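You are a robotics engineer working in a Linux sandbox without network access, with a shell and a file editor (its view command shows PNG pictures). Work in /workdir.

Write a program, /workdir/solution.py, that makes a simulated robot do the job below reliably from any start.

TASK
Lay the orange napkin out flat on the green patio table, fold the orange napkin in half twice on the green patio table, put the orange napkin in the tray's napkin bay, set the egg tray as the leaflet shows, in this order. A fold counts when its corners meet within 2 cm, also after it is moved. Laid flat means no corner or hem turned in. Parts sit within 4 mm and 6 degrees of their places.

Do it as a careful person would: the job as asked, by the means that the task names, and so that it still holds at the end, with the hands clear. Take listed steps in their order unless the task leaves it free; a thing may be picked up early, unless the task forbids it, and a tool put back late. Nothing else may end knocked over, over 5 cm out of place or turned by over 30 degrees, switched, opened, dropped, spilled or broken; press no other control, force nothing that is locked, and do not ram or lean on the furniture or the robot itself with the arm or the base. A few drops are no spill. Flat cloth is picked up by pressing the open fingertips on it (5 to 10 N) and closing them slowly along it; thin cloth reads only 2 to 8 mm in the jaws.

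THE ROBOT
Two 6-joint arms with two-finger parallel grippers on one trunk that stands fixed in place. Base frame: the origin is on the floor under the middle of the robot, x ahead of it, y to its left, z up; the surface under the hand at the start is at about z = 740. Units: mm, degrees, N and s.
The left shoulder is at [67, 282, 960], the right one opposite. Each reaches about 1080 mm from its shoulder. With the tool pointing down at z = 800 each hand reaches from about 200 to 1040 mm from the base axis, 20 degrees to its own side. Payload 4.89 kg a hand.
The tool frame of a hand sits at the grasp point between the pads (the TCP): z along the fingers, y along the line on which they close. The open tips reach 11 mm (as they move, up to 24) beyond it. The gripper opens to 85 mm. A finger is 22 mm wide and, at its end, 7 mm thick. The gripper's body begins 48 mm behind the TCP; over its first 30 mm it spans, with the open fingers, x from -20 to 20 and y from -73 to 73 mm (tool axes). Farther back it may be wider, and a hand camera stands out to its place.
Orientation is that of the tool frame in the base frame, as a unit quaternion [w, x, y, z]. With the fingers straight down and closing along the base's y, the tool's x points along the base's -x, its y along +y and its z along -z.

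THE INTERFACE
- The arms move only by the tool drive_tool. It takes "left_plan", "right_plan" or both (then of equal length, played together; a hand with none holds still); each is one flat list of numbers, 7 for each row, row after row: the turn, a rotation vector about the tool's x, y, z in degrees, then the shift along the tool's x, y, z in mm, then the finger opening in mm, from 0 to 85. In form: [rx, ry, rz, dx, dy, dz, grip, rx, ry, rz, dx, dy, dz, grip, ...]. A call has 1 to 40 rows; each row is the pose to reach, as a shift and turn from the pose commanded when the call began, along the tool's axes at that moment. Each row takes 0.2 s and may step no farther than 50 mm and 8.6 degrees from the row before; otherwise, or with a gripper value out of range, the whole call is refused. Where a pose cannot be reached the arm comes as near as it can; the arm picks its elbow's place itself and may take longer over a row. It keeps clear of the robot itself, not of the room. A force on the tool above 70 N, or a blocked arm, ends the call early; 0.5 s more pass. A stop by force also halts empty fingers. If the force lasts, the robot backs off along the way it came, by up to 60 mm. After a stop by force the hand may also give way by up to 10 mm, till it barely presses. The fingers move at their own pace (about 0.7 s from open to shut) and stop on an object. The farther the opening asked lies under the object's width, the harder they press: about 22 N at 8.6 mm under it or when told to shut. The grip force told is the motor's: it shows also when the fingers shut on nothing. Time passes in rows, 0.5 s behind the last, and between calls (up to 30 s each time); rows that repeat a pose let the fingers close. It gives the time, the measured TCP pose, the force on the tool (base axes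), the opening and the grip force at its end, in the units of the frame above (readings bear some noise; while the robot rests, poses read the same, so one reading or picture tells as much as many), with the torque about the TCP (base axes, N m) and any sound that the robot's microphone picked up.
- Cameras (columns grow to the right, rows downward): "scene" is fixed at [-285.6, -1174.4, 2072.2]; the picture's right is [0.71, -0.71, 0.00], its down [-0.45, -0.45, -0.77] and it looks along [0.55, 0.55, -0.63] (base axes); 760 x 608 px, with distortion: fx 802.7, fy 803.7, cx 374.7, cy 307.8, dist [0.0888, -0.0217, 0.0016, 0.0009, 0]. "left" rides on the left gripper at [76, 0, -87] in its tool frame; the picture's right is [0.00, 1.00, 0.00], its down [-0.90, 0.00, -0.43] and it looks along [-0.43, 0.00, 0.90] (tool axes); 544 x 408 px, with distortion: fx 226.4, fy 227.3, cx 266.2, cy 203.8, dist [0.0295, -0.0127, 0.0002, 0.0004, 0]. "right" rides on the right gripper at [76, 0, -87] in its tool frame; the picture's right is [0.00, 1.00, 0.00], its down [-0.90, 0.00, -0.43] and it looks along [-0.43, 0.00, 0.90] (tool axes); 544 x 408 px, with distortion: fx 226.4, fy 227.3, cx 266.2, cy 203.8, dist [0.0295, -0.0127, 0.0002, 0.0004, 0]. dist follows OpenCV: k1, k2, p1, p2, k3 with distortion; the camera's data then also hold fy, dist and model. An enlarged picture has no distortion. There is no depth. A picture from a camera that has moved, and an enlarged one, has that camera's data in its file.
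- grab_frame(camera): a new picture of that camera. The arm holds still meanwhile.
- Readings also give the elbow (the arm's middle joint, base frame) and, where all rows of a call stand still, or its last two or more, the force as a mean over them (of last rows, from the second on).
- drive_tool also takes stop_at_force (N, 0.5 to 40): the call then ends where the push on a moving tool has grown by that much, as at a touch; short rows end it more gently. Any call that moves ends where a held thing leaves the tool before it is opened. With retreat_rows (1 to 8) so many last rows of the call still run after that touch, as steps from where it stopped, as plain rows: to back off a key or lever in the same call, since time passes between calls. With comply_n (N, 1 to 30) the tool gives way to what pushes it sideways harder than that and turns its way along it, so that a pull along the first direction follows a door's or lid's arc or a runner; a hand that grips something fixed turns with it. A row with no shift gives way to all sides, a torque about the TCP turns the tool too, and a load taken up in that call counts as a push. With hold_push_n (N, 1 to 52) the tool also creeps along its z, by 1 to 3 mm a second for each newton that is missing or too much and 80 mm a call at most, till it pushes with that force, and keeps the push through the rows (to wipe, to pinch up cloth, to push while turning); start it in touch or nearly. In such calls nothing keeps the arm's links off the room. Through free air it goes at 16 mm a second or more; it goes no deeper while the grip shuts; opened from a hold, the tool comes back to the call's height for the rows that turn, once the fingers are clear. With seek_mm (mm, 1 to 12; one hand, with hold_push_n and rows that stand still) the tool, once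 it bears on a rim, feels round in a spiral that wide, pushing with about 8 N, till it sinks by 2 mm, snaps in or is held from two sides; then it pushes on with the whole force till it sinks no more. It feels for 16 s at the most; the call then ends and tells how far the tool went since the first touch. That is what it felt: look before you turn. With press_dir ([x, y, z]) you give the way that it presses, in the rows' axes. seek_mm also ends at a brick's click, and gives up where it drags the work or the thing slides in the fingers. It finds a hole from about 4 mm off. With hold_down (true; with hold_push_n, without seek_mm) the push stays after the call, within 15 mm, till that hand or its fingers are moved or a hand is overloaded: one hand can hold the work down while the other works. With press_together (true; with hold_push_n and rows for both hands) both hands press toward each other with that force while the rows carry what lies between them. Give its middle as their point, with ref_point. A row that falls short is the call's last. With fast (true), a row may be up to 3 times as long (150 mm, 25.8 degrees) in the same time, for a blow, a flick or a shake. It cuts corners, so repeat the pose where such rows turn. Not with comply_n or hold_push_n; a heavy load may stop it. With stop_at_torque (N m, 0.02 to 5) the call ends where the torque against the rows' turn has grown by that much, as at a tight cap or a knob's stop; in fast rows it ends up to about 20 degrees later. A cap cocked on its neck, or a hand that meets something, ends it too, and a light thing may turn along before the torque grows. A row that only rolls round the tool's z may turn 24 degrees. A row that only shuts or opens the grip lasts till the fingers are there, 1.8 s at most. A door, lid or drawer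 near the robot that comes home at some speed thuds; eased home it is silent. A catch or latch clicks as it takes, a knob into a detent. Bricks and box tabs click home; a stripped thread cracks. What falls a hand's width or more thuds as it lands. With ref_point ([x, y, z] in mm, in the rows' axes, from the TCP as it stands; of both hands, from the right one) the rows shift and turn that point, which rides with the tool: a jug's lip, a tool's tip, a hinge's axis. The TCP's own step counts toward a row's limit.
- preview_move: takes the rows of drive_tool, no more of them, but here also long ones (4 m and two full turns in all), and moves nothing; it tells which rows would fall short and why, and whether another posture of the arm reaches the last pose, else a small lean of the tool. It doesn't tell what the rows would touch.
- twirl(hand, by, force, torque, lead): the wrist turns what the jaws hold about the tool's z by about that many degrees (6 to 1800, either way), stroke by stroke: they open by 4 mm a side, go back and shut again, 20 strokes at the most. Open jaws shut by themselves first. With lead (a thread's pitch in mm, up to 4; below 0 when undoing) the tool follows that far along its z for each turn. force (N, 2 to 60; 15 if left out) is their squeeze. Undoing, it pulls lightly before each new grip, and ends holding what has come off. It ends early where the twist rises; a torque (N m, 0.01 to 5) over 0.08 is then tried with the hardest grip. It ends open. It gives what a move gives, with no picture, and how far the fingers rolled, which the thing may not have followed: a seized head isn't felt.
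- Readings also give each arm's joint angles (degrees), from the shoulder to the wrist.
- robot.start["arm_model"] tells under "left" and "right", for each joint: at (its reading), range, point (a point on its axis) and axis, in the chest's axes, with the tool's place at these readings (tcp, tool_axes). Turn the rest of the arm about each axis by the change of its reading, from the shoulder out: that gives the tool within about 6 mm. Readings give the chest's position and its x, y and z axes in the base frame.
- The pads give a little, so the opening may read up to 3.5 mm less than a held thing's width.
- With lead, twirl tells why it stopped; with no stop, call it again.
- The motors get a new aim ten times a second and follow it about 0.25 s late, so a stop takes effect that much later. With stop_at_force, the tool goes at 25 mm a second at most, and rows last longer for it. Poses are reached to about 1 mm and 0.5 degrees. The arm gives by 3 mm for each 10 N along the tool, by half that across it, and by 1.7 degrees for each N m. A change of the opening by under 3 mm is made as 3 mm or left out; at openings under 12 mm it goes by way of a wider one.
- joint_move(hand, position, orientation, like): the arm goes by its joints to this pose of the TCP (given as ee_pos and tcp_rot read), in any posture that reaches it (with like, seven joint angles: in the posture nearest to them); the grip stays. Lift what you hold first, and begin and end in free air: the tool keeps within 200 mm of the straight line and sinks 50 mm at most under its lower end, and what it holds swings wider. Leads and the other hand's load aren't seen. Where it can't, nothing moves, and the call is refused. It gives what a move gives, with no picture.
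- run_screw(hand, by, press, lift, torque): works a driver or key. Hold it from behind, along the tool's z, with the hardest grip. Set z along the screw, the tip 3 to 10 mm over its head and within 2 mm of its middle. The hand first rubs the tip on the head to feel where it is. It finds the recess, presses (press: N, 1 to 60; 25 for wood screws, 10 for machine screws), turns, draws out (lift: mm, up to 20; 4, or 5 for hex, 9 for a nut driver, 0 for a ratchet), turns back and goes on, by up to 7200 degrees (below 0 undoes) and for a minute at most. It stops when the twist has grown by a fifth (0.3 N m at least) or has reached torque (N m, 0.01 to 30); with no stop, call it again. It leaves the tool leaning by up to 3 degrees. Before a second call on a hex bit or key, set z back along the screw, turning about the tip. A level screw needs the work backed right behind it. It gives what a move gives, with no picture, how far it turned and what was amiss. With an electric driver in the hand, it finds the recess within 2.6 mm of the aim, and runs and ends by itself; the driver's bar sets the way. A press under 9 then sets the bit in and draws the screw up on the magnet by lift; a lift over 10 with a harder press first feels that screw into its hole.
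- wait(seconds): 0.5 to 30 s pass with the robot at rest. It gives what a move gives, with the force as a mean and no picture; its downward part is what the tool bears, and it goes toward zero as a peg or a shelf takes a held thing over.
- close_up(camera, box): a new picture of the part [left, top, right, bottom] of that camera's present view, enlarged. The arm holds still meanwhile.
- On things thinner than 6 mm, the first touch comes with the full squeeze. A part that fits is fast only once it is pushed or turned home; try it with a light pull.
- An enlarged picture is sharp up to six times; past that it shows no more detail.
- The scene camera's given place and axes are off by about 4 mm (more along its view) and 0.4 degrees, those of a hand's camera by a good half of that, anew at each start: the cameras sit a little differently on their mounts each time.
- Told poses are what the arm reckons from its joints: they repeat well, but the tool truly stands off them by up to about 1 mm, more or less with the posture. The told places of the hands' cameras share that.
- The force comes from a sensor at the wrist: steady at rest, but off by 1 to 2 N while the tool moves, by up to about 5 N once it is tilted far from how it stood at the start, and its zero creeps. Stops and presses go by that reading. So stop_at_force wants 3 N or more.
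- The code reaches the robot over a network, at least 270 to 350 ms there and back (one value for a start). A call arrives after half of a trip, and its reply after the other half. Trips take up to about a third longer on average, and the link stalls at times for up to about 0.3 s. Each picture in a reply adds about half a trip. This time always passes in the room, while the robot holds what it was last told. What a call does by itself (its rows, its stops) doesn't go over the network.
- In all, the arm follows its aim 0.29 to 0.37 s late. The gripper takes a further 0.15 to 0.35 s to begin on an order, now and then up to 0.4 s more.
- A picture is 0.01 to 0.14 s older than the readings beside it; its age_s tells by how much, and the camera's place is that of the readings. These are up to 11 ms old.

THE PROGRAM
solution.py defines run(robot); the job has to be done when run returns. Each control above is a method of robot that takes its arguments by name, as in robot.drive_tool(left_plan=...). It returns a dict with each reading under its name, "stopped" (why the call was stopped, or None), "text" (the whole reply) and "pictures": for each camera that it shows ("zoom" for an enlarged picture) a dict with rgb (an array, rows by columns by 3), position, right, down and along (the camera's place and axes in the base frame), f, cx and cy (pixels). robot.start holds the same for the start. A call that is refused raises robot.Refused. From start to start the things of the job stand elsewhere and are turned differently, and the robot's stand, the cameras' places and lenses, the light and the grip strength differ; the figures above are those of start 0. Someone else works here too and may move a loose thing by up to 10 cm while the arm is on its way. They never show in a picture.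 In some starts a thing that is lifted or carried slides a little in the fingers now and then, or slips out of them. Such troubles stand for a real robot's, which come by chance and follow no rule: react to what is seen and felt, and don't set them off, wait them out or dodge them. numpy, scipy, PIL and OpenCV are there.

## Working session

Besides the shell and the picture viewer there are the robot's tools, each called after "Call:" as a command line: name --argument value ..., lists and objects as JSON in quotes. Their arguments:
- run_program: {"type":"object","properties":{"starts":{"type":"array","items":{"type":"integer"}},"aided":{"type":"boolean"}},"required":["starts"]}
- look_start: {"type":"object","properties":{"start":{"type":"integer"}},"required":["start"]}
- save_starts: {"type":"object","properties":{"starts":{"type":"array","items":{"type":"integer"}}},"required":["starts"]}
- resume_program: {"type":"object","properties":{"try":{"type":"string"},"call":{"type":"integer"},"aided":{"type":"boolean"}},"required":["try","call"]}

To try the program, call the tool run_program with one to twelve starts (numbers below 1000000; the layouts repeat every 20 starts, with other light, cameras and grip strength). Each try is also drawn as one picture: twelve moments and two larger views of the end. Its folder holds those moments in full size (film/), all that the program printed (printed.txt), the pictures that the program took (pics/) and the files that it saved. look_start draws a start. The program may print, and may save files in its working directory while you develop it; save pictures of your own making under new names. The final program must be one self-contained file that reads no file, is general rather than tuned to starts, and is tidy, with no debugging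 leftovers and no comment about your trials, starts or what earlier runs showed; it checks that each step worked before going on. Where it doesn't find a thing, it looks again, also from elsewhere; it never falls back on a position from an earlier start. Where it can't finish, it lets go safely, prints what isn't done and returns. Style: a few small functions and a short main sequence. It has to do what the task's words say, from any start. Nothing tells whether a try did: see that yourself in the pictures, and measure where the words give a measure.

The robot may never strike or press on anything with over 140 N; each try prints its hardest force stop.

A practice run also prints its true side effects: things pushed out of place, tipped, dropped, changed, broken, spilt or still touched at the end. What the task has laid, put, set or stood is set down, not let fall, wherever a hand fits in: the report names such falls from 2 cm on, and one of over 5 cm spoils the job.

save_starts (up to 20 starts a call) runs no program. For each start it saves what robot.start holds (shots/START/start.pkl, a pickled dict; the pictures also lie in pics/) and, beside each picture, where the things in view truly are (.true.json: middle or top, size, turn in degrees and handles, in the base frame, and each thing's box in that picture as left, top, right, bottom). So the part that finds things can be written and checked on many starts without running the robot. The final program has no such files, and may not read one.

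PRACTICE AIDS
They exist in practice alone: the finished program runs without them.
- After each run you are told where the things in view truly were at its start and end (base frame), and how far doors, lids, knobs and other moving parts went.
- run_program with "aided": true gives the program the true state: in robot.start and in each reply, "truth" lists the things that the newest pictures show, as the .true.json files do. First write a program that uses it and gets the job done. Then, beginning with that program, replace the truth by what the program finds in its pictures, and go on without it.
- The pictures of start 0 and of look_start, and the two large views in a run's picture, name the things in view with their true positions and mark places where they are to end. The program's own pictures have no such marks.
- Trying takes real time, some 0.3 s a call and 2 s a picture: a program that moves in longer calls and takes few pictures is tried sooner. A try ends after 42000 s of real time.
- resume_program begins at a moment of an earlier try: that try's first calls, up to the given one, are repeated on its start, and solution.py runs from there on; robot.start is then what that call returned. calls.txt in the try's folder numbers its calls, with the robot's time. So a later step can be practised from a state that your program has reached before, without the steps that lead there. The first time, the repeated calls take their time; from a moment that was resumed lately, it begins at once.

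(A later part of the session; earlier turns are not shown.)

```bash
cd /workdir; cat src/b_site.py; cat src/e_parts.py
```

```text
# ---------------------------------------------------------------- the table and the tray

TRAY_HALF = np.array([173.0, 112.0])
TRAY_RIM_Z, INSERT_Z, TRAY_FLOOR_Z = 766.0, 758.0, 746.0
LOOK_Z = 890.0
COLOURS = {  # the height at which a colour mostly shows, the least width of a part of it, and its test
    "blue": (782, 26, lambda m: m.blue - m.red > 0.25),
    "pale": (776, 24, lambda m: (m.red > 0.08) & (m.red < 0.33) & (m.blue > 0.0) & (m.light > -0.03)),
    "dark": (786, 14, lambda m: (m.red > 0.09) & (m.red < 0.3) & (m.blue > 0.06) & (m.light < -0.08)),
    "ochre": (768, 26, lambda m: (m.red - m.blue > 0.4) & (m.red < 0.6) & (m.blue < -0.12)),
}


class Tray:
    """The tray's middle and axes: the first points from the holes to the bay, the second to the left."""

    def __init__(self, point, turn, offset):
        self.axes = np.array([direction(turn), direction(turn + 90)])
        self.middle = point - np.asarray(offset) @ self.axes
        self.bay = self.spot((61, 0))

    def spot(self, offset):
        return self.middle + np.asarray(offset) @ self.axes

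    def covers(self, xy, margin=0):
        return (np.abs((xy - self.middle) @ self.axes.T) < TRAY_HALF + margin).all(-1)


class Thing:
    """Something small that stands about, as far as an overview tells."""

    def __init__(self, colour, xy, top=TABLE_Z + 57):
        self.colour, self.xy, self.top = colour, xy, top
        self.kind, self.placed, self.likeness = None, False, {}


class Site:
    """What is known of the table: its front edge, the tray, the lane for the napkin and the things beside it."""

    def __init__(self, arms):
        self.things = []
        self.tray, self.front = find_tray(arms)
        self.lane = self.tray.middle[1] - 328

    def survey(self, arms, hand, shift=(0, 0)):
        """Look over one hand's part of the table and note anew what stands there."""
        low, high = np.array([[-20, -640], [520, 230]] if hand == RIGHT else [[-20, -330], [520, 600]]) + [self.front, self.lane]
        target = np.array([self.front + 225, self.lane + (-260 if hand == RIGHT else 160)]) + shift
        arms.bring(hand, look_pose(arms, hand, at(target, TABLE_Z), 560))
        self.note(arms.picture(hand, box_points((low[0], target[1] - 340), (high[0], target[1] + 340))), low, high)

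    def note(self, view, low, high):
        self.things = [thing for thing in self.things if thing.placed]
        self.ground = Map(view, low, high, cell=2.0)
        free = morph(self.ground.table, cv2.MORPH_CLOSE, 5)
        for thing, outline in things_in(view, low, high, self.tray):
            if all(dist(thing.xy, other.xy) > 30 for other in self.things if other.placed):
                self.things.append(thing)
                free |= morph(self.ground.filled(outline), cv2.MORPH_DILATE, 13) & ~self.tray.covers(self.ground.xy)
        self.distance = 2 * cv2.distanceTransform(np.pad(morph(free, cv2.MORPH_CLOSE, 5), 1).astype(np.uint8), cv2.DIST_L2, 5)[1:-1, 1:-1]

    def room(self, xy, but=None):
        """How far a point of the table is from whatever else is there."""
        row, column = np.clip((xy - self.ground.low) / 2, 0, np.array(self.distance.shape) - 1).astype(int)
        return min([self.distance[row, column]] + [dist(xy, thing.xy) - 24 for thing in self.things if thing is not but])

    def highest(self, start, end, but):
        """The top of the highest thing near a straight way."""
        way = np.linspace(start[:2], end[:2], 30)
        return max([TRAY_RIM_Z] + [t.top for t in self.things if t is not but and np.linalg.norm(way - t.xy, axis=1).min() < 70])

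    def free_spot(self, thing, near, room, allowed):
        """The allowed spot with so much room that lies nearest to a point; failing that, a tighter one."""
        spots = [xy for xy in self.ground.xy[::7, ::7].reshape(-1, 2) if allowed(xy)]
        if not spots:
            raise Unfinished("there is no room on the table")
        return min(spots, key=lambda xy: dist(xy, near) + 25 * max(0, room - self.room(xy, thing)))


def things_in(view, low, high, tray):
    """The small coloured things that a view shows on the table or in the tray, each with its outline on the table."""
    for colour, (z, least, test) in COLOURS.items():
        plan = Map(view, low, high, z, 1.5)
        for outline in plan.blobs(morph(test(plan), cv2.MORPH_OPEN, 5), 170):
            middle, short, long, _ = box_of(outline)
            if long > 85 or short < least:
                continue
            inside = plan.filled(outline)
            ring = morph(inside, cv2.MORPH_DILATE, 15) & ~morph(inside, cv2.MORPH_DILATE, 7)
            if plan.table[ring].mean() > 0.45 or (tray.covers(middle, -10) and colour != "ochre"):
                thing, hollow = Thing(colour, middle), (plan.light[inside] < -0.7).mean()
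                thing.likeness = {"egg": short - 37, "salt": 37 - short, "honey": hollow - 0.05, "lid": 0.05 - hollow}
                yield thing, view["position"][:2] + (outline - view["position"][:2]) * (view["position"][2] - TABLE_Z) / (view["position"][2] - z)


def tray_in(view):
    """The tray, found by its dark insert, or None."""
    plan = Map(view, (200, -150), (1100, 750), INSERT_Z, 1.5)
    insert = morph((plan.red > 0.28) & (plan.blue > -0.07) & (plan.light < 0.05), cv2.MORPH_OPEN, 3)
    for outline in plan.blobs(morph(insert, cv2.MORPH_CLOSE, 3), 11000):
        middle, short, long, turn = box_of(outline)
        if abs(short - 122) < 22 and abs(long - 206) < 22:
            return Tray(middle, turn % 180 - 90, (-103, 0))
    return None


def find_tray(arms):
    """The tray, from afar and then from near by, and the x of the table's front edge."""
    for target in ((530, 320), (700, 320), (480, 200), (620, 480)):
        arms.bring(LEFT, look_pose(arms, LEFT, at(target, TABLE_Z), 580))
        tray = tray_in(arms.picture(LEFT))
        if tray:
            arms.go(LEFT, *look_pose(arms, LEFT, at(tray.spot((-130, 0)), TABLE_Z), 360))
            view = arms.picture(LEFT)
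            tray = tray_in(view) or tray
            ground = Map(view, tray.middle - [400, 330], tray.middle - [150, 120])
            rows = morph(ground.table, cv2.MORPH_CLOSE, 9).mean(1) > 0.3
            return tray, ground.xy[np.flatnonzero(~rows).max(initial=0), 0, 0] + 4
    raise Unfinished("the tray is not to be seen")


def look_down(arms, hand, xy, yaw):
    """An enlarged picture from straight above a point, or from as nearly above it as the arm reaches."""
    rotation = tool(yaw)
    position = at(xy - rotation.apply(arms.mount[hand]["position"] - arms.mount_error[hand])[:2], LOOK_Z)
    while spare_reach(hand, position) < 12:
        position -= 10 * at(unit((position - arm_base(hand))[:2]), 0)
    arms.bring(hand, (position, rotation, None if arms.holds(hand) else OPEN))
    return arms.picture(hand, box_points(xy - 55, xy + 55, TABLE_Z + 35))


def calibrate(arms, hand, measure):
    """Measure one spot with the hand turned both ways: half the difference is the camera's offset on its mount."""
    first, second = measure(90), measure(-90)
    if first is None or second is None or dist(first, second) > 16:
        return False
    arms.mount_error[hand] += tool(90).inv().apply(at((first - second) / 2, 0))
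    return True


# ---------------------------------------------------------------- the parts

class Kind:
    """A round part: its profile, the height at which it is gripped, how far the tips go past that, and how it lies."""

    def __init__(self, colour, profile, grip, past, width, lying):
        self.colour, self.grip, self.past, self.width, self.lying = colour, grip, past, width, lying
        self.height = profile[-1][0]
        self.points = np.array([at(radius * direction(turn), z - grip) for z, radius in profile for turn in range(0, 360, 9)])

    def body(self, xy, floor, tilt=0.0, toward=0.0):
        """Its surface points when it rests on a floor with its top tilted toward a heading."""
        points = Rotation.from_rotvec(at(tilt * direction(toward + 90), 0), degrees=True).apply(self.points)
        return points + at(xy, floor - points[:, 2].min())

    def rise(self, tilt):
        """How high its gripping point then is."""
        return -Rotation.from_euler("y", tilt, degrees=True).apply(self.points)[:, 2].min()


EGG = [(25 - (25 if a < 90 else 31) * math.cos(math.radians(a)), 21.5 * math.sin(math.radians(a))) for a in range(0, 181, 12)]
POT = [(0, 15), (42, 15), (54, 9)]
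KINDS = {
    "cup": Kind("blue", [(0, 19), (37, 23), (44, 23)], 39, 10, 46, 84),
    "egg": Kind("pale", EGG, 25, 6, 43, 105),
    "honey": Kind("ochre", [(0, 22), (44, 22)], 32, 12, 44, 90),
    "lid": Kind("ochre", [(0, 17), (7, 23), (11, 23), (32, 7)], 26, 7, 15, None),
    "salt": Kind("pale", POT, 32, 12, 30, 90),
    "pepper": Kind("dark", POT, 32, 12, 30, 90),
}
HOLES = {"left": (-72, 70, 20), "right": (-72, -70, 20), "middle": (-78, 0, 23), "front left": (-134, 40, 16), "front right": (-134, -40, 16)}
LEAFLET = [  # part, hole, height of its foot over the tray's floor, yaw of the hand
    ("cup", "left", 0, 0), ("cup", "right", 0, 0), ("egg", "left", 29, 0), ("egg", "right", 29, 0),
    ("honey", "middle", 0, 90), ("lid", "middle", 37, 90), ("salt", "front left", 0, 0), ("pepper", "front right", 0, 0),
]


def identify(view, thing, floor):
    """Find a thing again in a close view and tell its kind and pose. Gives whether it showed well and in the middle."""
    z, _, test = COLOURS[thing.colour]
    plan = Map(view, thing.xy - 70, thing.xy + 70, z, 0.7)
    outlines = plan.blobs(morph(morph(test(plan), cv2.MORPH_OPEN, 7), cv2.MORPH_CLOSE, 7), 170)
    thing.kind = None
    if not outlines:
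        return False
    outline = min(outlines, key=lambda o: dist(o.mean(0), thing.xy) - area(o) ** 0.5 / 2)
    blob, (middle, _, _, turn) = plan.filled(outline), box_of(outline)
    thing.xy, off = middle, dist(middle, thing.xy)
    if off > 16:
        return False

    def shadow(points):
        flat = view["position"][:2] + (points - view["position"])[:, :2] * ((z - view["position"][2]) / (points[:, 2] - view["position"][2]))[:, None]
        return cv2.convexHull(flat.astype(np.float32))[:, 0].astype(float)
    guesses = []
    for name, kind in KINDS.items():
        poses = [(0, 0)] + [(kind.lying, turn + 90 * k) for k in range(4 if kind.lying else 0)]
        for tilt, toward in poses if kind.colour == thing.colour else ():
            xy = 2 * middle - box_of(shadow(kind.body(middle, floor, tilt, toward)))[0]
            mask = plan.filled(shadow(kind.body(xy, floor, tilt, toward)))
            guesses.append(((mask & blob).sum() / (mask | blob).sum() + 0.05 * (tilt == 0), name, tilt, (*xy, floor, toward)))
    best = 0.9
    for overlap, name, tilt, start in sorted(guesses, reverse=True)[:3]:
        values, share = fit(view, lambda v: KINDS[name].body(v[:2], v[2], tilt, v[3]), start, (4, 2, 1.2))
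        score = overlap + share - abs(values[2] - floor) / 60
        log('   guess', name, tilt, rnd(values, 1), round(overlap, 2), round(share, 2), round(score, 2))
        if score > best:
            best, thing.kind, thing.tilt, thing.xy, thing.toward = score, name, tilt, values[:2], values[3]
    return thing.kind is not None


def floor_under(site, xy):
    return INSERT_Z - 6 if site.tray.covers(xy) else TABLE_Z


def best_grasp(site, hand, thing, xy, yaws=range(-90, 91, 15)):
    """The yaw and forward lean of the hand that reach a point and leave the fingers most room."""
    def merit(grasp):
        yaw, lean = grasp
        room = min(site.room(xy + out * direction(yaw + 90), thing) for out in (-48, -34, 34, 48))
        return min(room, 30) - abs(yaw) / 30 - lean / 2 + 5 * min(0, spare_reach(hand, at(xy, 830), tool(yaw, lean, yaw)) - 15)
    return max(itertools.product(yaws, (0, 14, 26)), key=merit)


def look_yaw(site, hand, xy, wanted):
    """A yaw near the wanted one at which a hand that looks down at a point is in reach and short of the leaflet."""
    def cost(yaw):
        tcp = at(xy + 76 * direction(yaw), LOOK_Z)
        return abs(yaw - wanted) / 15 + max(0, tcp[0] - site.front - 435) + max(0, 15 - spare_reach(hand, tcp))
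    return min(range(-135, 136, 15), key=cost)


def examine(arms, site, hand, thing, yaw=None):
    """Look at a thing from above, following it if it isn't quite there. Gives its place if it is a part."""
    for _ in range(3):
        before = thing.xy
        view = look_down(arms, hand, before, look_yaw(site, hand, before, best_grasp(site, hand, thing, before)[0]) if yaw is None else yaw)
        if identify(view, thing, floor_under(site, before)):
            return thing.xy
        if dist(before, thing.xy) < 8:
            break
    return None


def hand_for(xy):
    return LEFT if xy[1] > -200 and spare_reach(LEFT, at(xy, 830)) > 80 else RIGHT


def find_part(arms, site, name):
    """A loose part of this kind, just measured by the hand that is to take it."""
    for looker, shift in ((None, None), (RIGHT, (0, 0)), (LEFT, (0, 0)), (RIGHT, (70, -150)), (LEFT, (70, 150)), (RIGHT, (-60, 130))):
        if looker:
            site.survey(arms, looker, shift)
        loose = [t for t in site.things if t.colour == KINDS[name].colour and not t.placed and t.kind in (name, None)]
        for thing in sorted(loose, key=lambda t: (t.kind is None, t.likeness.get(name, 0) < 0, -t.xy[1])):
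            hand = hand_for(thing.xy)
            if examine(arms, site, hand, thing) is None:
                site.things.remove(thing)
                break
            if thing.kind == name:
                return hand, thing
    raise Unfinished(f"the {name} is not to be seen")


def hold_pose(kind, point, yaw, lean=0.0, back=0.0, grip=None):
    rotation = tool(yaw, lean, yaw)
    return by_tip(point + (kind.past - back) * rotation.apply(UP), rotation, grip, kind.width)


def withdraw(arms, hand, opening):
    """Open the fingers, draw them back along their length and rise."""
    arms.go(hand, grip=opening)
    clear = arms.position(hand) - 45 * arms.rotation(hand).apply(UP)
    arms.move({hand: (clear, None, None)}, {hand: (at(clear, LOOK_Z), None, None)}, step=30)


def gripped(arms, hand, kind):
    return abs(arms.width(hand) - kind.width + 1.5) < 4.5


def pick(arms, site, hand, thing, yaw, lean=0.0):
    kind = KINDS[thing.kind]
    point, opening = at(thing.xy, floor_under(site, thing.xy) + kind.rise(thing.tilt)), kind.width + 18
    above = hold_pose(kind, point, yaw, lean, 45, opening)
    arms.move({hand: (at(above[0], max(above[0][2], LOOK_Z - 15)), above[1], opening)}, {hand: above}, step=30)
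    blocked = arms.move(*({hand: hold_pose(kind, point, yaw, lean, back)} for back in (40, 0)), step=5, stop_at_force=5)
    if not blocked:
        arms.go(hand, grip=max(kind.width - 10, 0))
    if blocked or not gripped(arms, hand, kind):
        withdraw(arms, hand, opening)
        return False
    return True


def carry(arms, site, hand, thing, point, yaw, lean=0.0):
    """Take the held part over whatever is in the way to just above a point. Gives whether it is still held."""
    kind, start = KINDS[thing.kind], arms.position(hand)
    end, rotation, _ = hold_pose(kind, point + 18 * UP, yaw, lean)
    z = max(site.highest(start, end, thing) + kind.grip + 30, end[2], start[2] + 20)
    arms.move({hand: (at(start, z), None, None)}, {hand: (at(end, z), rotation, None)}, {hand: (end, None, None)}, step=28)
    return gripped(arms, hand, kind)


def lower(arms, hand, kind, point, yaw, lean=0.0, beyond=1.0):
    """Lower the held part till it touches or is there. Gives how far above the point it stopped."""
    end, rotation, _ = hold_pose(kind, point, yaw, lean)
    arms.move(*({hand: (at(end, z), rotation, None)} for z in (arms.position(hand)[2] - 1, end[2] - beyond)), step=2.5, stop_at_force=3)
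    return arms.position(hand)[2] - end[2]


def shift_part(arms, site, hand, thing, spot, stand_up=False):
    """Move a part to a spot of the table. One that lies is laid with its top to the left, or else stood up."""
    kind, tilt = KINDS[thing.kind], thing.tilt
    if stand_up:
        yaw, lean = wrapped(thing.toward + 180), tilt / 2 - 14
        end_yaw, end_lean, tilt = 90, lean - tilt, 0
    elif tilt:
        yaw, lean = best_grasp(site, hand, thing, thing.xy, [(thing.toward + 90) % 180 - 90])
        end_yaw, end_lean = wrapped(90 + yaw - thing.toward), lean
    else:
        yaw, lean = best_grasp(site, hand, thing, thing.xy)
        end_yaw, end_lean = best_grasp(site, hand, thing, spot)[0] if lean == 0 else yaw, lean
    point = at(spot, TABLE_Z + kind.rise(tilt))
    if not pick(arms, site, hand, thing, yaw, lean):
        return
    if carry(arms, site, hand, thing, point, end_yaw, end_lean):
        lower(arms, hand, kind, point, end_yaw, end_lean, 8 if site.tray.covers(thing.xy) else 1)
        thing.xy = spot
    withdraw(arms, hand, kind.width + 16)


def clear_lane(arms, site):
    """Move the parts that stand in the napkin's way to the right end of the table."""
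    def aside(xy):
        return site.lane - 570 < xy[1] < site.lane - 315 and spare_reach(RIGHT, at(xy, 830)) > 30
    strangers, calibrated = [], False
    for _ in range(14):
        site.survey(arms, RIGHT)
        close = [t for t in site.things if -290 < t.xy[1] - site.lane < 200 and all(dist(t.xy, xy) > 25 for xy in strangers)]
        if not calibrated and site.things:
            mark = min(site.things, key=lambda t: dist(t.xy, arm_base(RIGHT)) + 500 * (t.colour != "blue"))
            calibrated = calibrate(arms, RIGHT, lambda yaw: examine(arms, site, RIGHT, mark, yaw))
        if not close:
            return
        for thing in sorted(close, key=lambda t: t.xy[1]):
            if examine(arms, site, RIGHT, thing) is None:
                strangers.append(thing.xy)
                break
            shift_part(arms, site, RIGHT, thing, site.free_spot(thing, thing.xy, 62, aside))
    raise Unfinished("there is no room for the napkin")


def fetch(arms, site, name):
    """Get a part upright into the left hand, by way of the middle of the table if need be."""
    def between(xy):
        return hand_for(xy) == LEFT and spare_reach(RIGHT, at(xy, 830)) > 30
    for _ in range(8):
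        hand, thing = find_part(arms, site, name)
        handy = hand == LEFT and not site.tray.covers(thing.xy)
        if handy and not thing.tilt:
            if pick(arms, site, LEFT, thing, best_grasp(site, LEFT, thing, thing.xy)[0]):
                return thing
        elif handy and abs(wrapped(thing.toward - 90)) < 30 and site.room(thing.xy, thing) > 90:
            shift_part(arms, site, LEFT, thing, thing.xy, stand_up=True)
        else:
            near = np.array([site.front + 130, site.lane - 50])
            shift_part(arms, site, hand, thing, site.free_spot(thing, near, 110 if thing.tilt else 80, between))
    raise Unfinished(f"the {name} could not be picked up")


def see_hole(arms, site, hole, yaw):
    """The exact place of an empty hole, or None."""
    *offset, radius = HOLES[hole]
    ring, xy = np.array([at(radius * direction(turn), 0) for turn in range(0, 360, 9)]), site.tray.spot(offset)
    view = look_down(arms, LEFT, xy, yaw)
    values, share = max((fit(view, lambda v: ring + v, at(xy + 3 * direction(turn), INSERT_Z), (4, 2, 1.2)) for turn in (0, 120, 240)), key=lambda f: f[1])
    log('   hole', hole, rnd(values, 1), rnd(values[:2] - site.tray.middle, 1), share)
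    if share < 0.45:
        return None
    site.tray = Tray(values[:2], heading(site.tray.axes[0]), offset)
    return values[:2]


def calibrate_left(arms, site):
    calibrate(arms, LEFT, lambda yaw: see_hole(arms, site, "middle", yaw))


def see_placed(arms, name, xy, foot, yaw):
    """The exact place of a part that should stand upright at this place and height, or None."""
    view = look_down(arms, LEFT, xy, yaw)
    values, share = fit(view, lambda v: KINDS[name].body(v[:2], v[2]), (*xy, foot), (4, 2, 1.2))
    log('   placed', name, rnd(values, 1), rnd(values - [*xy, foot], 1), share)
    return values[:2] if share > 0.45 and dist(values, xy) < 3.5 and abs(values[2] - foot) < 9 else None


def set_part(arms, site, name, hole, rise, yaw, under):
    """Set one part into its hole, or onto the part that is in that hole. Gives the part."""
    kind, foot = KINDS[name], TRAY_FLOOR_Z + rise
    for _ in range(5):
        xy = see_placed(arms, under.kind, under.xy, TRAY_FLOOR_Z, yaw) if under else see_hole(arms, site, hole, yaw)
        if xy is None:
            site.tray = find_tray(arms)[0]
            if under:
                under.xy = site.tray.spot(HOLES[hole][:2])
            continue
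        thing, point = fetch(arms, site, name), at(xy, foot + kind.grip)
        if carry(arms, site, LEFT, thing, point, yaw):
            short = lower(arms, LEFT, kind, point, yaw)
            log('   lower', name, round(short, 1), rnd(arms.position(LEFT)[:2] - xy, 1))
            if short > 6 and not under:
                arms.move({LEFT: (None, None, None)}, rest=2, hold_push_n=8, seek_mm=4)
            thing.xy = xy
        withdraw(arms, LEFT, kind.width + 12)
        if thing.xy is xy and see_placed(arms, name, xy, foot, yaw) is not None:
            thing.placed, thing.top = True, foot + kind.height
            return thing
    raise Unfinished(f"the {name} is not in its place")


def set_tray(arms, site):
    site.survey(arms, RIGHT)
    holes = {}
    for name, hole, rise, yaw in LEAFLET:
        holes[hole] = set_part(arms, site, name, hole, rise, yaw, holes.get(hole))
```

```bash
cd /workdir; cat src/c_cloth.py; cat src/d_fold.py
```

```text
# ---------------------------------------------------------------- the napkin

NAPKIN = 315.0
PINCHES = {1: (26, 0.0, 7), 2: (29, 1.3, 12), 4: (33, 2.8, 14)}  # layers: bite, drop of the outer fingertip, push
CORNER_INSET = 15.0


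def napkin_outline(view, site):
    """The outline of the napkin on the table's plane, anticlockwise, or None."""
    plan = Map(view, (site.front - 60, site.lane - 330), (site.front + 520, site.lane + 330))
    red = ratio(cv2.GaussianBlur(plan.rgb, (0, 0), 0.8), 0, 1)
    orange = (red > 0.55) & (plan.rgb[..., 0] > 70) & plan.seen
    mask = (red > 0.12) & plan.seen & morph(morph(orange, cv2.MORPH_OPEN, 5), cv2.MORPH_DILATE, 31)
    blob = best_blob(morph(mask & ~site.on_tray(plan.xy, 8), cv2.MORPH_OPEN, 3), orange)
    if blob is None or blob.sum() < 6000:
        return None
    outline = plan.outline(blob)
    return outline if cv2.contourArea(outline.astype(np.float32), True) > 0 else outline[::-1]


def see_napkin(arms, site, hand=None):
    """The napkin's outline, seen from above: by the given hand while the other holds it, else by either."""
    low, high = np.array([site.front - 25, site.lane - 260]), np.array([site.front + 450, site.lane + 220])
    first = hand or (LEFT if site.lane > -20 else RIGHT)
    for looker, height in ((first, 520), (hand or OTHER[first], 480)):
        middle = at((low + high) / 2 + ([-40, 70 * SIDE[hand]] if hand else 0), TABLE_Z)
        arms.move({looker: look_pose(arms, looker, middle, height), **({} if hand else {OTHER[looker]: park_pose(OTHER[looker])})})
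        outline = napkin_outline(arms.picture(looker, box_points(low, high)), site)
        if outline is not None:
            return outline
    raise Unfinished("the napkin is not to be seen")


def polygon(outline):
    """The outline's corners, without those at which it hardly bends."""
    points = cv2.approxPolyDP(outline.astype(np.float32), 4.0, True)[:, 0].astype(float)
    while len(points) > 4:
        bends = np.abs(turning(points))
        if bends.min() > 20:
            break
        points = np.delete(points, bends.argmin(), 0)
    return points


def turning(points):
    edges = np.roll(points, -1, 0) - points
    angles = np.degrees(np.arctan2(edges[:, 1], edges[:, 0]))
    return (angles - np.roll(angles, 1) + 180) % 360 - 180


def rectangle(outline):
    """The corners of the smallest rectangle round the outline, anticlockwise."""
    box = cv2.boxPoints(cv2.minAreaRect(outline.astype(np.float32))).astype(float)
    return box if turning(box)[0] > 0 else box[::-1]


def lies_flat(outline):
    points = polygon(outline)
    if len(points) != 4:
        return False
    sides = np.linalg.norm(np.roll(points, -1, 0) - points, axis=1)
    area = cv2.contourArea(outline.astype(np.float32))
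    return sides.min() > NAPKIN - 12 and area > 0.96 * NAPKIN ** 2 and np.abs(turning(points) - 90).max() < 5


class Corner:
    """A corner of the outline: its point, and the directions and lengths of the edges that leave it."""

    def __init__(self, points, i):
        self.point = points[i]
        self.ends = [points[i - 1], points[(i + 1) % len(points)]]
        self.edges = [unit(end - self.point) for end in self.ends]
        self.lengths = [dist(end, self.point) for end in self.ends]
        self.angle = 180 - turning(points)[i]
        self.out = unit(self.normal(0) + self.normal(1))
        self.square = math.exp(-((self.angle - 90) / 18) ** 2) * min(1, min(self.lengths) / 60)

    def normal(self, k):
        """The outward normal of edge k."""
        return across(self.edges[k]) * (-1 if k else 1)

    def on_edge(self, k, distance):
        return self.point + distance * self.edges[k], self.normal(k)


def corners_of(outline):
    points = polygon(outline)
    return [corner for corner in (Corner(points, i) for i in range(len(points))) if corner.angle < 165]


def pinch(arms, grips, layers=1):
    """For {hand: (point on the edge, outward normal, yaw)}: pin the cloth with one fingertip and draw the other up to it.
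    The tool leans just so far that the outer finger skims the table and catches the lowest layer."""
    bite, drop, push = PINCHES[layers]

    def pose(hand, width, height):
        point, normal, yaw = grips[hand]
        slope = drop / (max(width, 8) + 7)
        tip = at(point - (bite - width / 2) * normal, TABLE_Z + height + slope * (width / 2 + 7))
        return by_tip(tip, leaning(yaw, -math.degrees(slope) * normal), width, width)
    opening = bite + 10
    arms.move({h: pose(h, opening, 120) for h in grips}, {h: pose(h, opening, 9 + 2 * layers) for h in grips})
    for hand in grips:
        arms.go(hand, *pose(hand, opening, -6), step=4, stop_at_force=3.5)
    floor = {h: arms.position(h)[2] - pose(h, opening, 0)[0][2] for h in grips}
    arms.play({h: [pose(h, w, floor[h]) for w in (*np.linspace(opening, 0, 9)[1:], 0)] for h in grips}, hold_push_n=push)
    return all(map(arms.holds, grips))


def let_go(arms, site, hands):
    """Lower what hangs from the hands to the napkin's part of the table, open them and lift them."""
    def low(hand):
        x, y, z = arms.position(hand)
        return np.array([max(x, site.front + 125), np.clip(y, site.lane - 190, site.lane + 140), min(z, TABLE_Z + 55)])
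    held = [h for h in hands if arms.holds(h)]
    if held:
        arms.move({h: (at(low(h), arms.position(h)[2]), None, None) for h in held}, {h: (low(h), None, None) for h in held}, step=30)
    arms.move({h: (None, None, 40) for h in hands}, {h: (arms.position(h) + 110 * UP, None, None) for h in hands}, step=30)


def take_corner(arms, outline, hint):
    """Pinch the tip of the napkin that looks most like one of its own corners. Gives the hand, or None."""
    options = []
    for corner, hand in itertools.product(corners_of(outline), HANDS):
        yaw = wrapped(heading(corner.out) - 90 * SIDE[hand])
        if abs(yaw) < 135 and spare_reach(hand, at(corner.point, 880)) > 5:
            near = 0 if hint is None else math.exp(-dist(corner.point, hint) / 30)
            score = corner.square + near + (180 - corner.angle) / 300 + dist(corner.point, outline.mean(0)) / 300 - abs(yaw) / 1000
            options.append((score, hand, (corner.point, corner.out, yaw)))
    _, hand, grip = max(options, key=lambda option: option[0])
    arms.go(OTHER[hand], *park_pose(OTHER[hand]))
    return hand if pinch(arms, {hand: grip}) else None


def lay_tail(arms, site, hand):
    """Hang the napkin from one hand and lay it down sideways, so that its farthest corner trails."""
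    side, x = SIDE[hand], site.front + 125
    leaning = tool(0, 35, -90 * side)

    def pose(out, z):
        return {hand: (np.array([x, site.lane - 40 + side * out, z]), leaning, None)}
    arms.move({hand: (arms.position(hand) + 60 * UP, None, None)}, pose(40, 1100), pose(-40, 1205), step=35, rest=2)
    arms.move(pose(-140, 1185), pose(-50, 1125), pose(260, 850), step=25)
    return arms.holds(hand)


def lay_across(arms, site, rotations, span, depth):
    """Hang the napkin between both hands, draw it taut and drag it over the table's front edge onto the top."""
    def poses(x, z, width):
        middle = site.lane - max(width - 290, 0) / 2
        return {h: (np.array([x, middle + SIDE[h] * width / 2, z]), rotations[h], None) for h in HANDS}
    front, end = site.front, site.front + 35 + depth
    arms.move({h: (arms.position(h) + 60 * UP, None, None) for h in HANDS}, poses(front + 110, 1090, span - 25), step=35)
    if not all(map(arms.holds, HANDS)):
        return False
    taut = arms.move(poses(front + 110, 1090, span + 12), step=4, stop_at_force=3)
    span = dist(arms.position(LEFT), arms.position(RIGHT)) - (6 if taut else 12)
    arms.move(poses(front - 50, 1085, span), poses(front - 50, 960, span), poses(front + 20, 840, span),
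              poses(end - 60, 800, span), poses(end, TABLE_Z + 32, span), step=28)
    return all(map(arms.holds, HANDS))


def slide_off(arms, hands, toward):
    """Open the hands that hold an edge low over the table and draw them on, so that the edge falls flat."""
    def stop(ahead, up):
        return {h: (arms.position(h) + at(ahead * toward, up), None, 30) for h in hands}
    arms.move(stop(0, 0), stop(30, 6), stop(40, 100), step=30)


def spread_from_corner(arms, site, holder):
    """With one corner in a hand, find its neighbour and lay the napkin out by the two. Gives a corner that it saw."""
    helper, side = OTHER[holder], SIDE[holder]
    if not lay_tail(arms, site, holder):
        return None
    tail = max(corners_of(see_napkin(arms, site, helper)), key=lambda c: -side * c.point[1])
    far = int(tail.edges[1][0] > tail.edges[0][0])
    log('tail', rnd(tail.point), round(tail.angle), rnd(tail.lengths), far, round(dist(tail.point, arms.position(holder))))
    if dist(tail.point, arms.position(holder)) < 335 or abs(tail.angle - 90) > 30:
        return tail.point
    point, normal = tail.on_edge(far, min(75, tail.lengths[far] - 5))
    yaw = closing_yaw(normal, 0)
    if not pinch(arms, {helper: (point, normal, yaw)}):
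        return tail.point
    if not lay_across(arms, site, {holder: tool(0, 30, -90 * side), helper: tool(yaw, 20, 90 * side)}, 350, 245):
        return None
    slide_off(arms, [helper], direction(0))
    corner = min(corners_of(see_napkin(arms, site, helper)), key=lambda c: c.point[0])
    edge = int(side * corner.edges[1][1] > side * corner.edges[0][1])
    log('neighbour', rnd(corner.point), round(corner.angle), rnd(corner.lengths), edge, round(dist(corner.point, arms.position(holder))))
    point, normal = corner.on_edge(edge, CORNER_INSET)
    if not pinch(arms, {helper: (point, normal, closing_yaw(normal, 45 * side))}):
        return corner.point
    if lay_across(arms, site, {holder: tool(90 * side, 30, -90 * side), helper: tool(90 * side)}, 268, 275):
        slide_off(arms, HANDS, direction(0))
    return None


def spread_by_hem(arms, site, outline):
    """If the napkin's near hem shows whole, lay it out by the two corners of that hem."""
    near = sorted(corners_of(outline), key=lambda c: c.point[0])[:2]
    if abs(dist(near[0].point, near[1].point) - NAPKIN) > 14 or min(c.square for c in near) < 0.6:
        return False
    left, right = sorted(near, key=lambda c: -c.point[1])
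    along = unit(left.point - right.point)
    grips = {h: (c.point - SIDE[h] * CORNER_INSET * along, across(along), closing_yaw(across(along), -90 * SIDE[h]))
             for h, c in ((LEFT, left), (RIGHT, right))}
    if pinch(arms, grips) and lay_across(arms, site, {h: tool(-90 * SIDE[h]) for h in HANDS}, 270, 275):
        slide_off(arms, HANDS, direction(0))
    return True


def flatten(arms, site):
    hint = None
    for _ in range(ROUNDS):
        if any(arms.grip[h] < 5 for h in HANDS):
            let_go(arms, site, [h for h in HANDS if arms.grip[h] < 5])
        outline = see_napkin(arms, site)
        if lies_flat(outline):
            return outline
        if not spread_by_hem(arms, site, outline):
            holder = take_corner(arms, outline, hint)
            hint = spread_from_corner(arms, site, holder) if holder else None
    raise Unfinished("the napkin does not lie flat")


# ---------------------------------------------------------------- folding

FLAP = 16.0


class Sheet:
    """A four-sided outline: its axes, its sizes along them and its corners, keyed by their signs along the axes."""

    def __init__(self, outline):
        box = rectangle(outline)
        ahead = direction((heading(box[1] - box[0]) + 45) % 90 - 45)
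        self.axes = np.array([ahead, across(ahead)])
        local = outline @ self.axes.T
        low, high = local.min(0), local.max(0)
        self.size, self.middle = high - low, (low + high) / 2 @ self.axes
        self.fill = cv2.contourArea(outline.astype(np.float32)) / self.size.prod()
        self.corners, self.gap = {}, 0.0
        for signs in itertools.product((-1, 1), repeat=2):
            gaps = np.linalg.norm(local - np.where(np.array(signs) > 0, high, low), axis=1)
            self.corners[signs] = ((local[gaps < gaps.min() + 35] * signs).max(0) * signs) @ self.axes
            self.gap = max(self.gap, gaps.min())

    def spot(self, signs, axis, inset=CORNER_INSET):
        """A point near a corner, on the edge that faces along an axis, and that edge's outward normal."""
        return self.corners[signs] - inset * signs[1 - axis] * self.axes[1 - axis], signs[axis] * self.axes[axis]


def turn_over(arms, grips, targets, splay, height):
    """Carry a pinched edge in an arc to its targets, the fingers leaning with the cloth, and leave it there."""
    def pose(hand, degrees):
        point, normal, yaw = grips[hand]
        start, end = point - 24 * normal, targets[hand] + FLAP * normal
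        cos, sin = direction(degrees)
        tip = at((start + end) / 2 + cos * (start - end) / 2, TABLE_Z + height + 0.22 * dist(start, end) * (1 - abs(cos) + sin))
        return by_tip(tip, leaning(yaw, splay[hand] + 36 * np.clip((degrees - 45) / 105, 0, 1) * normal))
    arms.move(*({h: pose(h, degrees) for h in grips} for degrees in range(15, 181, 15)), step=20, rest=1)
    held = all(map(arms.holds, grips))
    if held:
        slip_off(arms, grips)
    return held


def slip_off(arms, hands, opening=14):
    """Open the fingers a little and draw them off the cloth along their length."""
    arms.move({h: (None, None, opening) for h in hands})
    back = {h: arms.position(h) - 30 * arms.rotation(h).apply(UP) - 5 * UP for h in hands}
    arms.move({h: (back[h], None, None) for h in hands}, {h: (back[h] + 40 * UP, None, None) for h in hands},
              {h: (back[h] + 90 * UP, None, None) for h in hands}, step=20)


def first_fold(arms, sheet):
    """Bring the far hem onto the near one."""
    grips = {h: (*sheet.spot((1, SIDE[h]), 0), closing_yaw(sheet.axes[0], -90 * SIDE[h])) for h in HANDS}
    targets = {h: sheet.spot((-1, SIDE[h]), 0)[0] for h in HANDS}
    return pinch(arms, grips) and turn_over(arms, grips, targets, {h: np.zeros(2) for h in HANDS}, 10)


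def second_fold(arms, sheet, side=1):
    """Bring the left end onto the right one. The hand at the near corner leans back to make room for the other."""
    near = RIGHT if sheet.middle[1] > 85 else LEFT
    far, yaw = OTHER[near], closing_yaw(sheet.axes[1], 0)
    grips = {h: (*sheet.spot((row, side), 1, 17), yaw) for h, row in ((near, -1), (far, 1))}
    targets = {h: sheet.spot((row, -side), 1, 17)[0] for h, row in ((near, -1), (far, 1))}
    splay = {near: 28 * sheet.axes[0], far: np.zeros(2)}
    arms.go(far, *park_pose(far))
    if not pinch(arms, {near: grips[near]}, 2):
        return False
    tip = at(grips[near][0] - 27 * grips[near][1], TABLE_Z + 10)
    arms.move({near: by_tip(tip, tool(yaw))}, {near: by_tip(tip, leaning(yaw, splay[near]))})
    return pinch(arms, {far: grips[far]}, 2) and turn_over(arms, grips, targets, splay, 14)


def carry_to_bay(arms, sheet, tray, side=-1):
    """Hang the folded napkin from its open corner, so that its corners stay together, and lay it into the bay."""
    signs = (-1, side)
    point, normal = sheet.spot(signs, 0, 17)
    if not pinch(arms, {LEFT: (point, normal, closing_yaw(normal, -90))}, 4):
        return False
    out = unit(np.array(signs) @ tray.axes)
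    end = tray.bay + (np.array(signs) * (sheet.size / 2 - [FLAP, 17])) @ tray.axes
    yaw = closing_yaw(tray.axes[0], -90)

    def pose(xy, height, lean):
        return {LEFT: by_tip(at(xy, TABLE_Z + height), leaning(yaw, -lean * out))}
    start = arms.position(LEFT)[:2]
    arms.move(pose(start - 20 * out, 60, 0), pose(start - 110 * out, 245, 0), pose(end - 205 * out, 245, 10), step=25, rest=2)
    if not arms.holds(LEFT):
        return False
    DEBUG(arms)
    arms.move(pose(end - 205 * out, 205, 10), pose(end - 120 * out, 140, 20), pose(end - 25 * out, 45, 30), pose(end, 22, 30), step=18, rest=1)
    slip_off(arms, [LEFT], 20)
    return True
```

```bash
cd /workdir; cat src/dev.py mk.sh e11.py e8.py e10.py lg.py vw.py; cat xlib2.py | head -80
```

```text
# ================= DEV
import time as _t, pickle as _pk
_LOG = open('log.txt', 'a')
def log(*a): print(*a, file=_LOG, flush=True)
def truth(rep, name): return [t for t in rep.get('truth', []) if t['name'] == name]
def rnd(v, n=0): return np.round(np.array(v, float), n).tolist() if n else np.round(np.array(v, float)).astype(int).tolist()
class Spy:
    def __init__(s, r):
        s.r = r; s.start = dict(r.start); s.Refused = r.Refused; s.n = 0; s.t0 = _t.time(); s.last_truth = r.start; s.now = r.start
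        if 'left_ee_pos' not in s.start: s.start.update({k: v for k, v in s.wait(seconds=0.5).items() if k != 'pictures'})
        if not all(c in (s.start.get('pictures') or {}) for c in ('left', 'right', 'scene')):
            pics = {}; tr = []
            for c in ('left', 'right', 'scene'):
                rep = s.grab_frame(camera=c); pics[c] = rep['pictures'][c]; tr += rep.get('truth') or []
            s.start['pictures'] = pics; s.start['truth'] = tr
    def __getattr__(s, name):
        def call(**kw):
            rep = getattr(s.r, name)(**kw); s.n += 1
            import sys
            f = sys._getframe(1); names = []
            while f and len(names) < 2:
                if f.f_code.co_name not in ('play', 'move', 'go', 'picture', 'wrap', '<lambda>'): names.append(f.f_code.co_name)
                f = f.f_back
            if 'time' in rep:
                s.now = rep
                hs = [h for h in HANDS if h + '_plan' in kw] or HANDS
                log(f"#{s.n} {names[0]} t={rep['time']} r={_t.time()-s.t0:.0f}", *[f"{h[0].upper()}{rnd(rep[h+'_ee_pos'],1)} F{rnd(rep[h+'_contact_force'],1)} w{rep[h+'_width']} g{rep[h+'_grasp_force']}" for h in hs], ('STOP ' + rep['stopped'][:100].replace('the force on the tool changed by as much as was asked','touch').split('; the comm')[0].split('; the c')[0]) if rep['stopped'] else '',
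                    *[l[:200] for l in rep['text'].split('\n') if not any(l.startswith(k) for k in ('time', 'left_', 'right_', 'chest', 'left joints', 'right joints', 'stopped'))])
            else:
                nap = truth(rep, 'orange napkin'); s.last_truth = rep
                log(f"#{s.n} {names[0]} {name}", *([rnd(nap[0]['own_corners']), nap[0]['lies_open'], nap[0]['top_z']] if nap else []))
                for k, p in rep['pictures'].items():
                    near = [(t['name'], rnd(t['centre']), t.get('tilt'), t.get('yaw')) for t in rep.get('truth') or [] if 'tilt' in t and dist(t['centre'], p['position']) < 60]
                    if near and p['position'][2] < 1050: log('   TRUE', *near)
                    d = {a: b for a, b in p.items() if a != 'rgb'}; d['truth'] = rep.get('truth'); d['who'] = names; d['cam'] = kw.get('camera'); d['tcp'] = {h: (s.now[h + '_ee_pos'], s.now[h + '_tcp_rot']) for h in HANDS}
                    d['png'] = cv2.imencode('.png', np.ascontiguousarray(p['rgb'][..., ::-1]))[1].tobytes()
                    _pk.dump(d, open(f'v{s.n:03d}.pkl', 'wb'))
            return rep
        return call
def true_T(rep):
    for name, key, off in (('green patio table', 'top', (0, 0)), ('egg tray', 'centre', (-142, 338)), ("tray's napkin bay", 'top', (-81, 338))):
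        if truth(rep, name): return np.array([*(np.array(truth(rep, name)[0][key][:2]) - off), 740.0])
#!/bin/bash
# mk.sh [experiment.py]: build solution.py; with an experiment the dev hooks are appended
cd /workdir; if [ -z "$1" ]; then cat src/[a-z]_*.py > solution.py; else cat src/[a-z]_*.py src/dev.py $1 > solution.py; fi; python -m py_compile solution.py; date
TRAY_RIM_Z=790.
def run(robot):
    robot=Spy(robot); arms=Arms(robot); T=true_T(robot.start)
    try:
        site=Site(arms); log('site',T,rnd(site.tray.middle-T[:2],1),heading(site.tray.axes[0]),site.front-T[0])
        calibrate_left(arms,site); log('cal',arms.mount_error)
        arms.bring(RIGHT,(np.array([site.front+60,site.lane-280,1000.]),tool(0,25,0),OPEN))
        arms.picture(RIGHT,np.array([[site.front+x,site.lane+y,z] for x,z in ((450,740),(600,1005)) for y in (-560,20)]))
        clear_lane(arms,site); log('cal',arms.mount_error)
        set_tray(arms,site)
        print('done')
    except Unfinished as e: print('unfinished',e)
    except Exception:
        import traceback; log(traceback.format_exc()); print('crash')
    for h in HANDS:
        if arms.holds(h): withdraw(arms,h,OPEN)
    c=site.tray.spot((-90,0))
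    arms.bring(LEFT,(at(c+[-150,0],900),tool(0,30,0),OPEN)); arms.picture(LEFT,np.array([at(c+[0,y],z) for y in (-120,120) for z in (720,850)]))
    log('END',[(t['name'],rnd(np.array(t['centre'])-at(T[:2]+[-142,338],0)),t['tilt']) for t in robot.last_truth.get('truth') or [] if 'tilt' in t])
ROUNDS=4
NAPKIN=315.0
class Site:
    def __init__(s,T): s.T=T; s.front=T[0]-355; s.lane=T[1]+10
    def on_tray(s,xy,m): return (np.abs(xy-(s.T[:2]+[-142,338]))<np.array([173+m,112+m])).all(-1)
_no=napkin_outline
def napkin_outline(v,s):
    o=_no(v,s)
    if o is not None: log('area',round(cv2.contourArea(o.astype(np.float32))/NAPKIN**2,3),[(*rnd(c.point),round(c.angle)) for c in corners_of(o) if c.angle<130], 'rect', rnd(rectangle(o)))
    return o
def rub(arms, grips, first, last, bite, push=7):
    def over(hand, width, z):
        point, normal, yaw = grips[hand]
        return at(point - (bite - width / 2) * normal, z), tool(yaw), width
    floor = TABLE_Z + tip_length(first)
    arms.move({h: over(h, first, floor + 100) for h in grips}, {h: over(h, first, floor + 9) for h in grips})
    for hand in grips:
        arms.go(hand, *over(hand, first, floor - 6), step=4, stop_at_force=3.5)
    widths = [*np.linspace(first, last, 9)[1:], last]
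    arms.play({h: [over(h, w, arms.position(h)[2]) for w in widths] for h in grips}, hold_push_n=push)
def lift(arms,hands): arms.move({h:(arms.position(h)+90*UP,None,None) for h in hands})
def by_tip(tip, rotation, grip=None): return tip - tip_length(0)*rotation.apply(UP), rotation, grip
def fold(arms, grips, length, lean, b=20, low=9):
    if not pinch(arms, grips): log('pinch failed'); return
    stops=[]
    r=length/2-b
    start={h:arms.position(h)[:2] for h in grips}
    for a in np.linspace(0,180,13)[1:]:
        s={}
        for h,(p,n,yaw) in grips.items():
            mid=p-length/2*n
            xy=mid+r*math.cos(math.radians(a))*n
            tri=r*(1-abs(math.cos(math.radians(a)))); ell=r*math.sin(math.radians(a))
            z=TABLE_Z+low+0.45*tri+0.45*ell
            s[h]=by_tip(at(xy,z),tool(yaw,lean*min(1,max(0,(a-45)/105)),heading(n)))
        stops.append(s)
    arms.move(*stops,step=18,rest=1)
    release(arms,{h:(g[1],g[2]) for h,g in grips.items()})
def release(arms,hs,w=12):
    arms.move({h:(None,None,w) for h in hs})
    arms.move({h:(arms.position(h)+at(-22*hs[h][0],14),None,None) for h in hs},{h:(arms.position(h)+at(-35*hs[h][0],100),tool(hs[h][1]),None) for h in hs},step=15)
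def side_look(arms,hand,pt):
    arms.move({hand:(at(pt+[-130,110*SIDE[hand]],860),tool(-40*SIDE[hand],25,-40*SIDE[hand]),OPEN),OTHER[hand]:park_pose(OTHER[hand])})
    arms.picture(hand)
def far_grips(o,inset):
    box=rectangle(o); far=sorted(box,key=lambda p:-p[0])[:2]; l,r=sorted(far,key=lambda p:-p[1]); along=unit(l-r); n=-across(along)
    L=float(np.ptp(box@n))
    return {h:(c-SIDE[h]*inset*along,n,closing_yaw(n,-90*SIDE[h])) for h,c in ((LEFT,l),(RIGHT,r))},L


def tipshot(arms,hand):
    r=arms.rotation(hand); p=arms.position(hand)
    arms.picture(hand,np.array([p+r.apply([0,y,z]) for y in (-45,45) for z in (-25,70)]))
def pinch2(arms,hand,point,n,yaw,opening=36,bite=26,t=0,push=7,lean0=None,steps=8):
    def pose(w,dz):
        th=math.degrees(math.asin(t/(max(w,8)+7))) if lean0 is None else lean0
        rot=tool(yaw,th,heading(-n)); s,c=math.sin(math.radians(th)),math.cos(math.radians(th))
        low=(w/2+7)*s
        return at(point-bite*n+w/2*c*n,TABLE_Z+dz+low)-tip_length(w)*rot.apply(UP),rot,w
    arms.move({hand:pose(opening,90)},{hand:pose(opening,9)})
    arms.go(hand,*pose(opening,-6),step=4,stop_at_force=3.5)
    dz=arms.position(hand)[2]-pose(opening,0)[0][2]
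    rows=[pose(w,dz) for w in [*np.linspace(opening,0,steps+1)[1:],0]]
    arms.play({hand:rows},hold_push_n=push)
    log('PINCH2',dict(opening=opening,bite=bite,t=t,push=push,lean0=lean0),'dz',round(dz,1),'w',arms.width(hand))
def test(arms,hand,point,n,yaw,**k):
    pinch2(arms,hand,point,n,yaw,**k); tipshot(arms,hand)
    p=arms.position(hand); arms.go(hand,p+at(-10*n,45),step=15); tipshot(arms,hand)
    arms.go(hand,p+UP,step=15); arms.go(hand,grip=k.get('opening',36)); arms.go(hand,p+40*UP,step=15); tipshot(arms,hand); arms.go(hand,p+100*UP)
def wipe(arms,spots,low=3.0):
    def P(d,z): return {h:by_tip(at(p+d*n,TABLE_Z+z),tool(yaw),0) for h,(p,n,yaw) in spots.items()}
    arms.move(P(-24,60),P(-24,10),step=30); arms.move(P(-22,7),P(-4,5),P(4,low),P(6,0.5),step=5,rest=2); lift(arms,list(spots))
def run(robot):
    robot=Spy(robot); arms=Arms(robot); arms.camera(LEFT)
    T=true_T(robot.start); site=Site(T); f=site.front
    held={h:arms.position(h)[:2] for h in HANDS}
    arms.move({h:(arms.position(h)-4*UP,None,None) for h in HANDS},{h:(None,None,16) for h in HANDS}); lift(arms,HANDS)
    wipe(arms,{h:(held[h]+[4,9*SIDE[h]],direction(0),-90*SIDE[h]) for h in HANDS})
    o=see_napkin(arms,site)
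    g,L=far_grips(o,17); log('L',L)
    fold(arms,g,317,40,low=10)
    o=see_napkin(arms,site)
    x=rectangle(o)[:,0].min()+3
    n=direction(180)
    test(arms,LEFT,np.array([x,150]),n,-90,t=2.8)
    test(arms,LEFT,np.array([x,-115]),n,-90,bite=47,opening=36,push=8)
    test(arms,LEFT,np.array([x,20]),n,-90,bite=36,opening=46,t=2.8,push=8,steps=10)
    test(arms,LEFT,np.array([x+16,85+18]),direction(90),0,bite=36,opening=36,push=8)
    see_napkin(arms,site)
ROUNDS=4
class Site:
    def __init__(s,T): s.T=T; s.front=T[0]-355; s.lane=T[1]+10
    def on_tray(s,xy,m): return (np.abs(xy-(s.T[:2]+[-142,338]))<np.array([173+m,112+m])).all(-1)
_no=napkin_outline
def napkin_outline(v,s):
    o=_no(v,s)
    if o is not None: log('area',round(cv2.contourArea(o.astype(np.float32))/NAPKIN**2,3),[(*rnd(c.point),round(c.angle)) for c in corners_of(o) if c.angle<130], 'rect', rnd(rectangle(o)))
    return o
def side_look(arms,hand,pt):
    arms.move({hand:(at(pt+[-130,110*SIDE[hand]],860),tool(-40*SIDE[hand],25,-40*SIDE[hand]),OPEN),OTHER[hand]:park_pose(OTHER[hand])})
    arms.picture(hand)
def tipshot(arms,hand):
    r=arms.rotation(hand); p=arms.position(hand)
    arms.picture(hand,np.array([p+r.apply([0,y,z]) for y in (-45,45) for z in (-25,70)]))
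def lift(arms,hands): arms.move({h:(arms.position(h)+90*UP,None,None) for h in hands})

class Tray: pass
def DEBUG(arms): arms.robot.grab_frame(camera='scene')
_p=pinch
def pinch(arms,grips,layers=1):
    r=_p(arms,grips,layers)
    for h in grips: tipshot(arms,h)
    return r
_so=slip_off
def slip_off(arms,*a):
    DEBUG(arms); _so(arms,*a)
def run(robot):
    robot=Spy(robot); arms=Arms(robot); arms.camera(LEFT)
    T=true_T(robot.start); site=Site(T); f=site.front
    tray=Tray(); tray.axes=np.eye(2); tray.bay=T[:2]+[-81,338]
    c=np.array([470,-184.]); arms.move({RIGHT:(at(c,880),tool(90),70)},{RIGHT:(at(c,770),None,None)},step=30); arms.go(RIGHT,grip=36)
    arms.move({RIGHT:(at(c,880),None,None)},{RIGHT:(np.array([470,-500,880.]),None,None)},{RIGHT:(np.array([470,-500,771.]),None,None)},step=30); arms.go(RIGHT,grip=70); lift(arms,[RIGHT])
    sh=Sheet(see_napkin(arms,site)); log(rnd(sh.size),sh.fill,sh.gap,{k:rnd(v) for k,v in sh.corners.items()})
    log('fold2',second_fold(arms,sh,-1))
    arms.go(LEFT,*park_pose(LEFT)); arms.go(RIGHT,*park_pose(RIGHT))
    sh=Sheet(see_napkin(arms,site)); log(rnd(sh.size),sh.fill,sh.gap,{k:rnd(v) for k,v in sh.corners.items()})
    side_look(arms,LEFT,sh.middle+[0,30])
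    log('carry',carry_to_bay(arms,sh,tray,1))
    arms.move({LEFT:look_pose(arms,LEFT,at(tray.bay,746),330)}); arms.picture(LEFT,box_points(tray.bay-130,tray.bay+130)); DEBUG(arms)
#!/usr/bin/env python
"""lg.py run from to : compact log"""
import sys,re
run,a,b=sys.argv[1],int(sys.argv[2]),int(sys.argv[3]); n=0; skip=sys.argv[4] if len(sys.argv)>4 else None
for l in open(f'/workdir/runs/{run}/log.txt'):
    m=re.match(r'#(\d+)',l)
    if m: n=int(m[1])
    if a<=n<=b and not (skip and re.search(skip,l)):
        l=re.sub(r'[LR]\[4(29|30|31)\.\d, -?4(79|80|81)\.\d, 10(5[789]|6[01])\.\d\] F\S+ \S+ \S+ w\S+ g\S+','',l)
        l=re.sub(r' r=\d+','',l).replace(', ',',').replace('stopped in row ','row').replace(' (left hand)','').replace(' (right hand)','')
        print(re.sub(r' +',' ',l).rstrip()[:210])
import pickle,glob,sys
exec(open('/workdir/src/a_base.py').read())
def loadv(f):
    d=pickle.load(open(f,'rb')); d['rgb']=cv2.imdecode(np.frombuffer(d['png'],np.uint8),1)[...,::-1].copy()
    for k in ('position','right','down','along'): d[k]=np.array(d[k],float)
    return d
import json
def trueT(start):
    return np.array([x for x in json.load(open(f'/workdir/shots/{start%20}/pics/000_scene.true.json'))['things'] if 'table' in x['name']][0]['top'])
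def save(name,tiles,cols):
    h=max(t.shape[0] for t in tiles); w=max(t.shape[1] for t in tiles); W=np.zeros((h*((len(tiles)+cols-1)//cols),w*cols,3),np.uint8)
    for i,t in enumerate(tiles):
        t=np.clip(t,0,255).astype(np.uint8); t=t if t.ndim==3 else np.dstack([t]*3); W[i//cols*h:i//cols*h+t.shape[0],i%cols*w:i%cols*w+t.shape[1]]=t
    cv2.imwrite(name,W[...,::-1])
ROUNDS=4
class Site:
    def __init__(s,T): s.T=T; s.front=T[0]-355; s.lane=T[1]+10
    def on_tray(s,xy,m): return (np.abs(xy-(s.T[:2]+[-142,338]))<np.array([173+m,112+m])).all(-1)
_no=napkin_outline
def napkin_outline(v,s):
    o=_no(v,s)
    if o is not None: log('area',round(cv2.contourArea(o.astype(np.float32))/NAPKIN**2,3),[(*rnd(c.point),round(c.angle)) for c in corners_of(o) if c.angle<130], 'rect', rnd(rectangle(o)))
    return o
def side_look(arms,hand,pt):
    arms.move({hand:(at(pt+[-130,110*SIDE[hand]],860),tool(-40*SIDE[hand],25,-40*SIDE[hand]),OPEN),OTHER[hand]:park_pose(OTHER[hand])})
    arms.picture(hand)
def tipshot(arms,hand):
    r=arms.rotation(hand); p=arms.position(hand)
    arms.picture(hand,np.array([p+r.apply([0,y,z]) for y in (-45,45) for z in (-25,70)]))
def lift(arms,hands): arms.move({h:(arms.position(h)+90*UP,None,None) for h in hands})
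```

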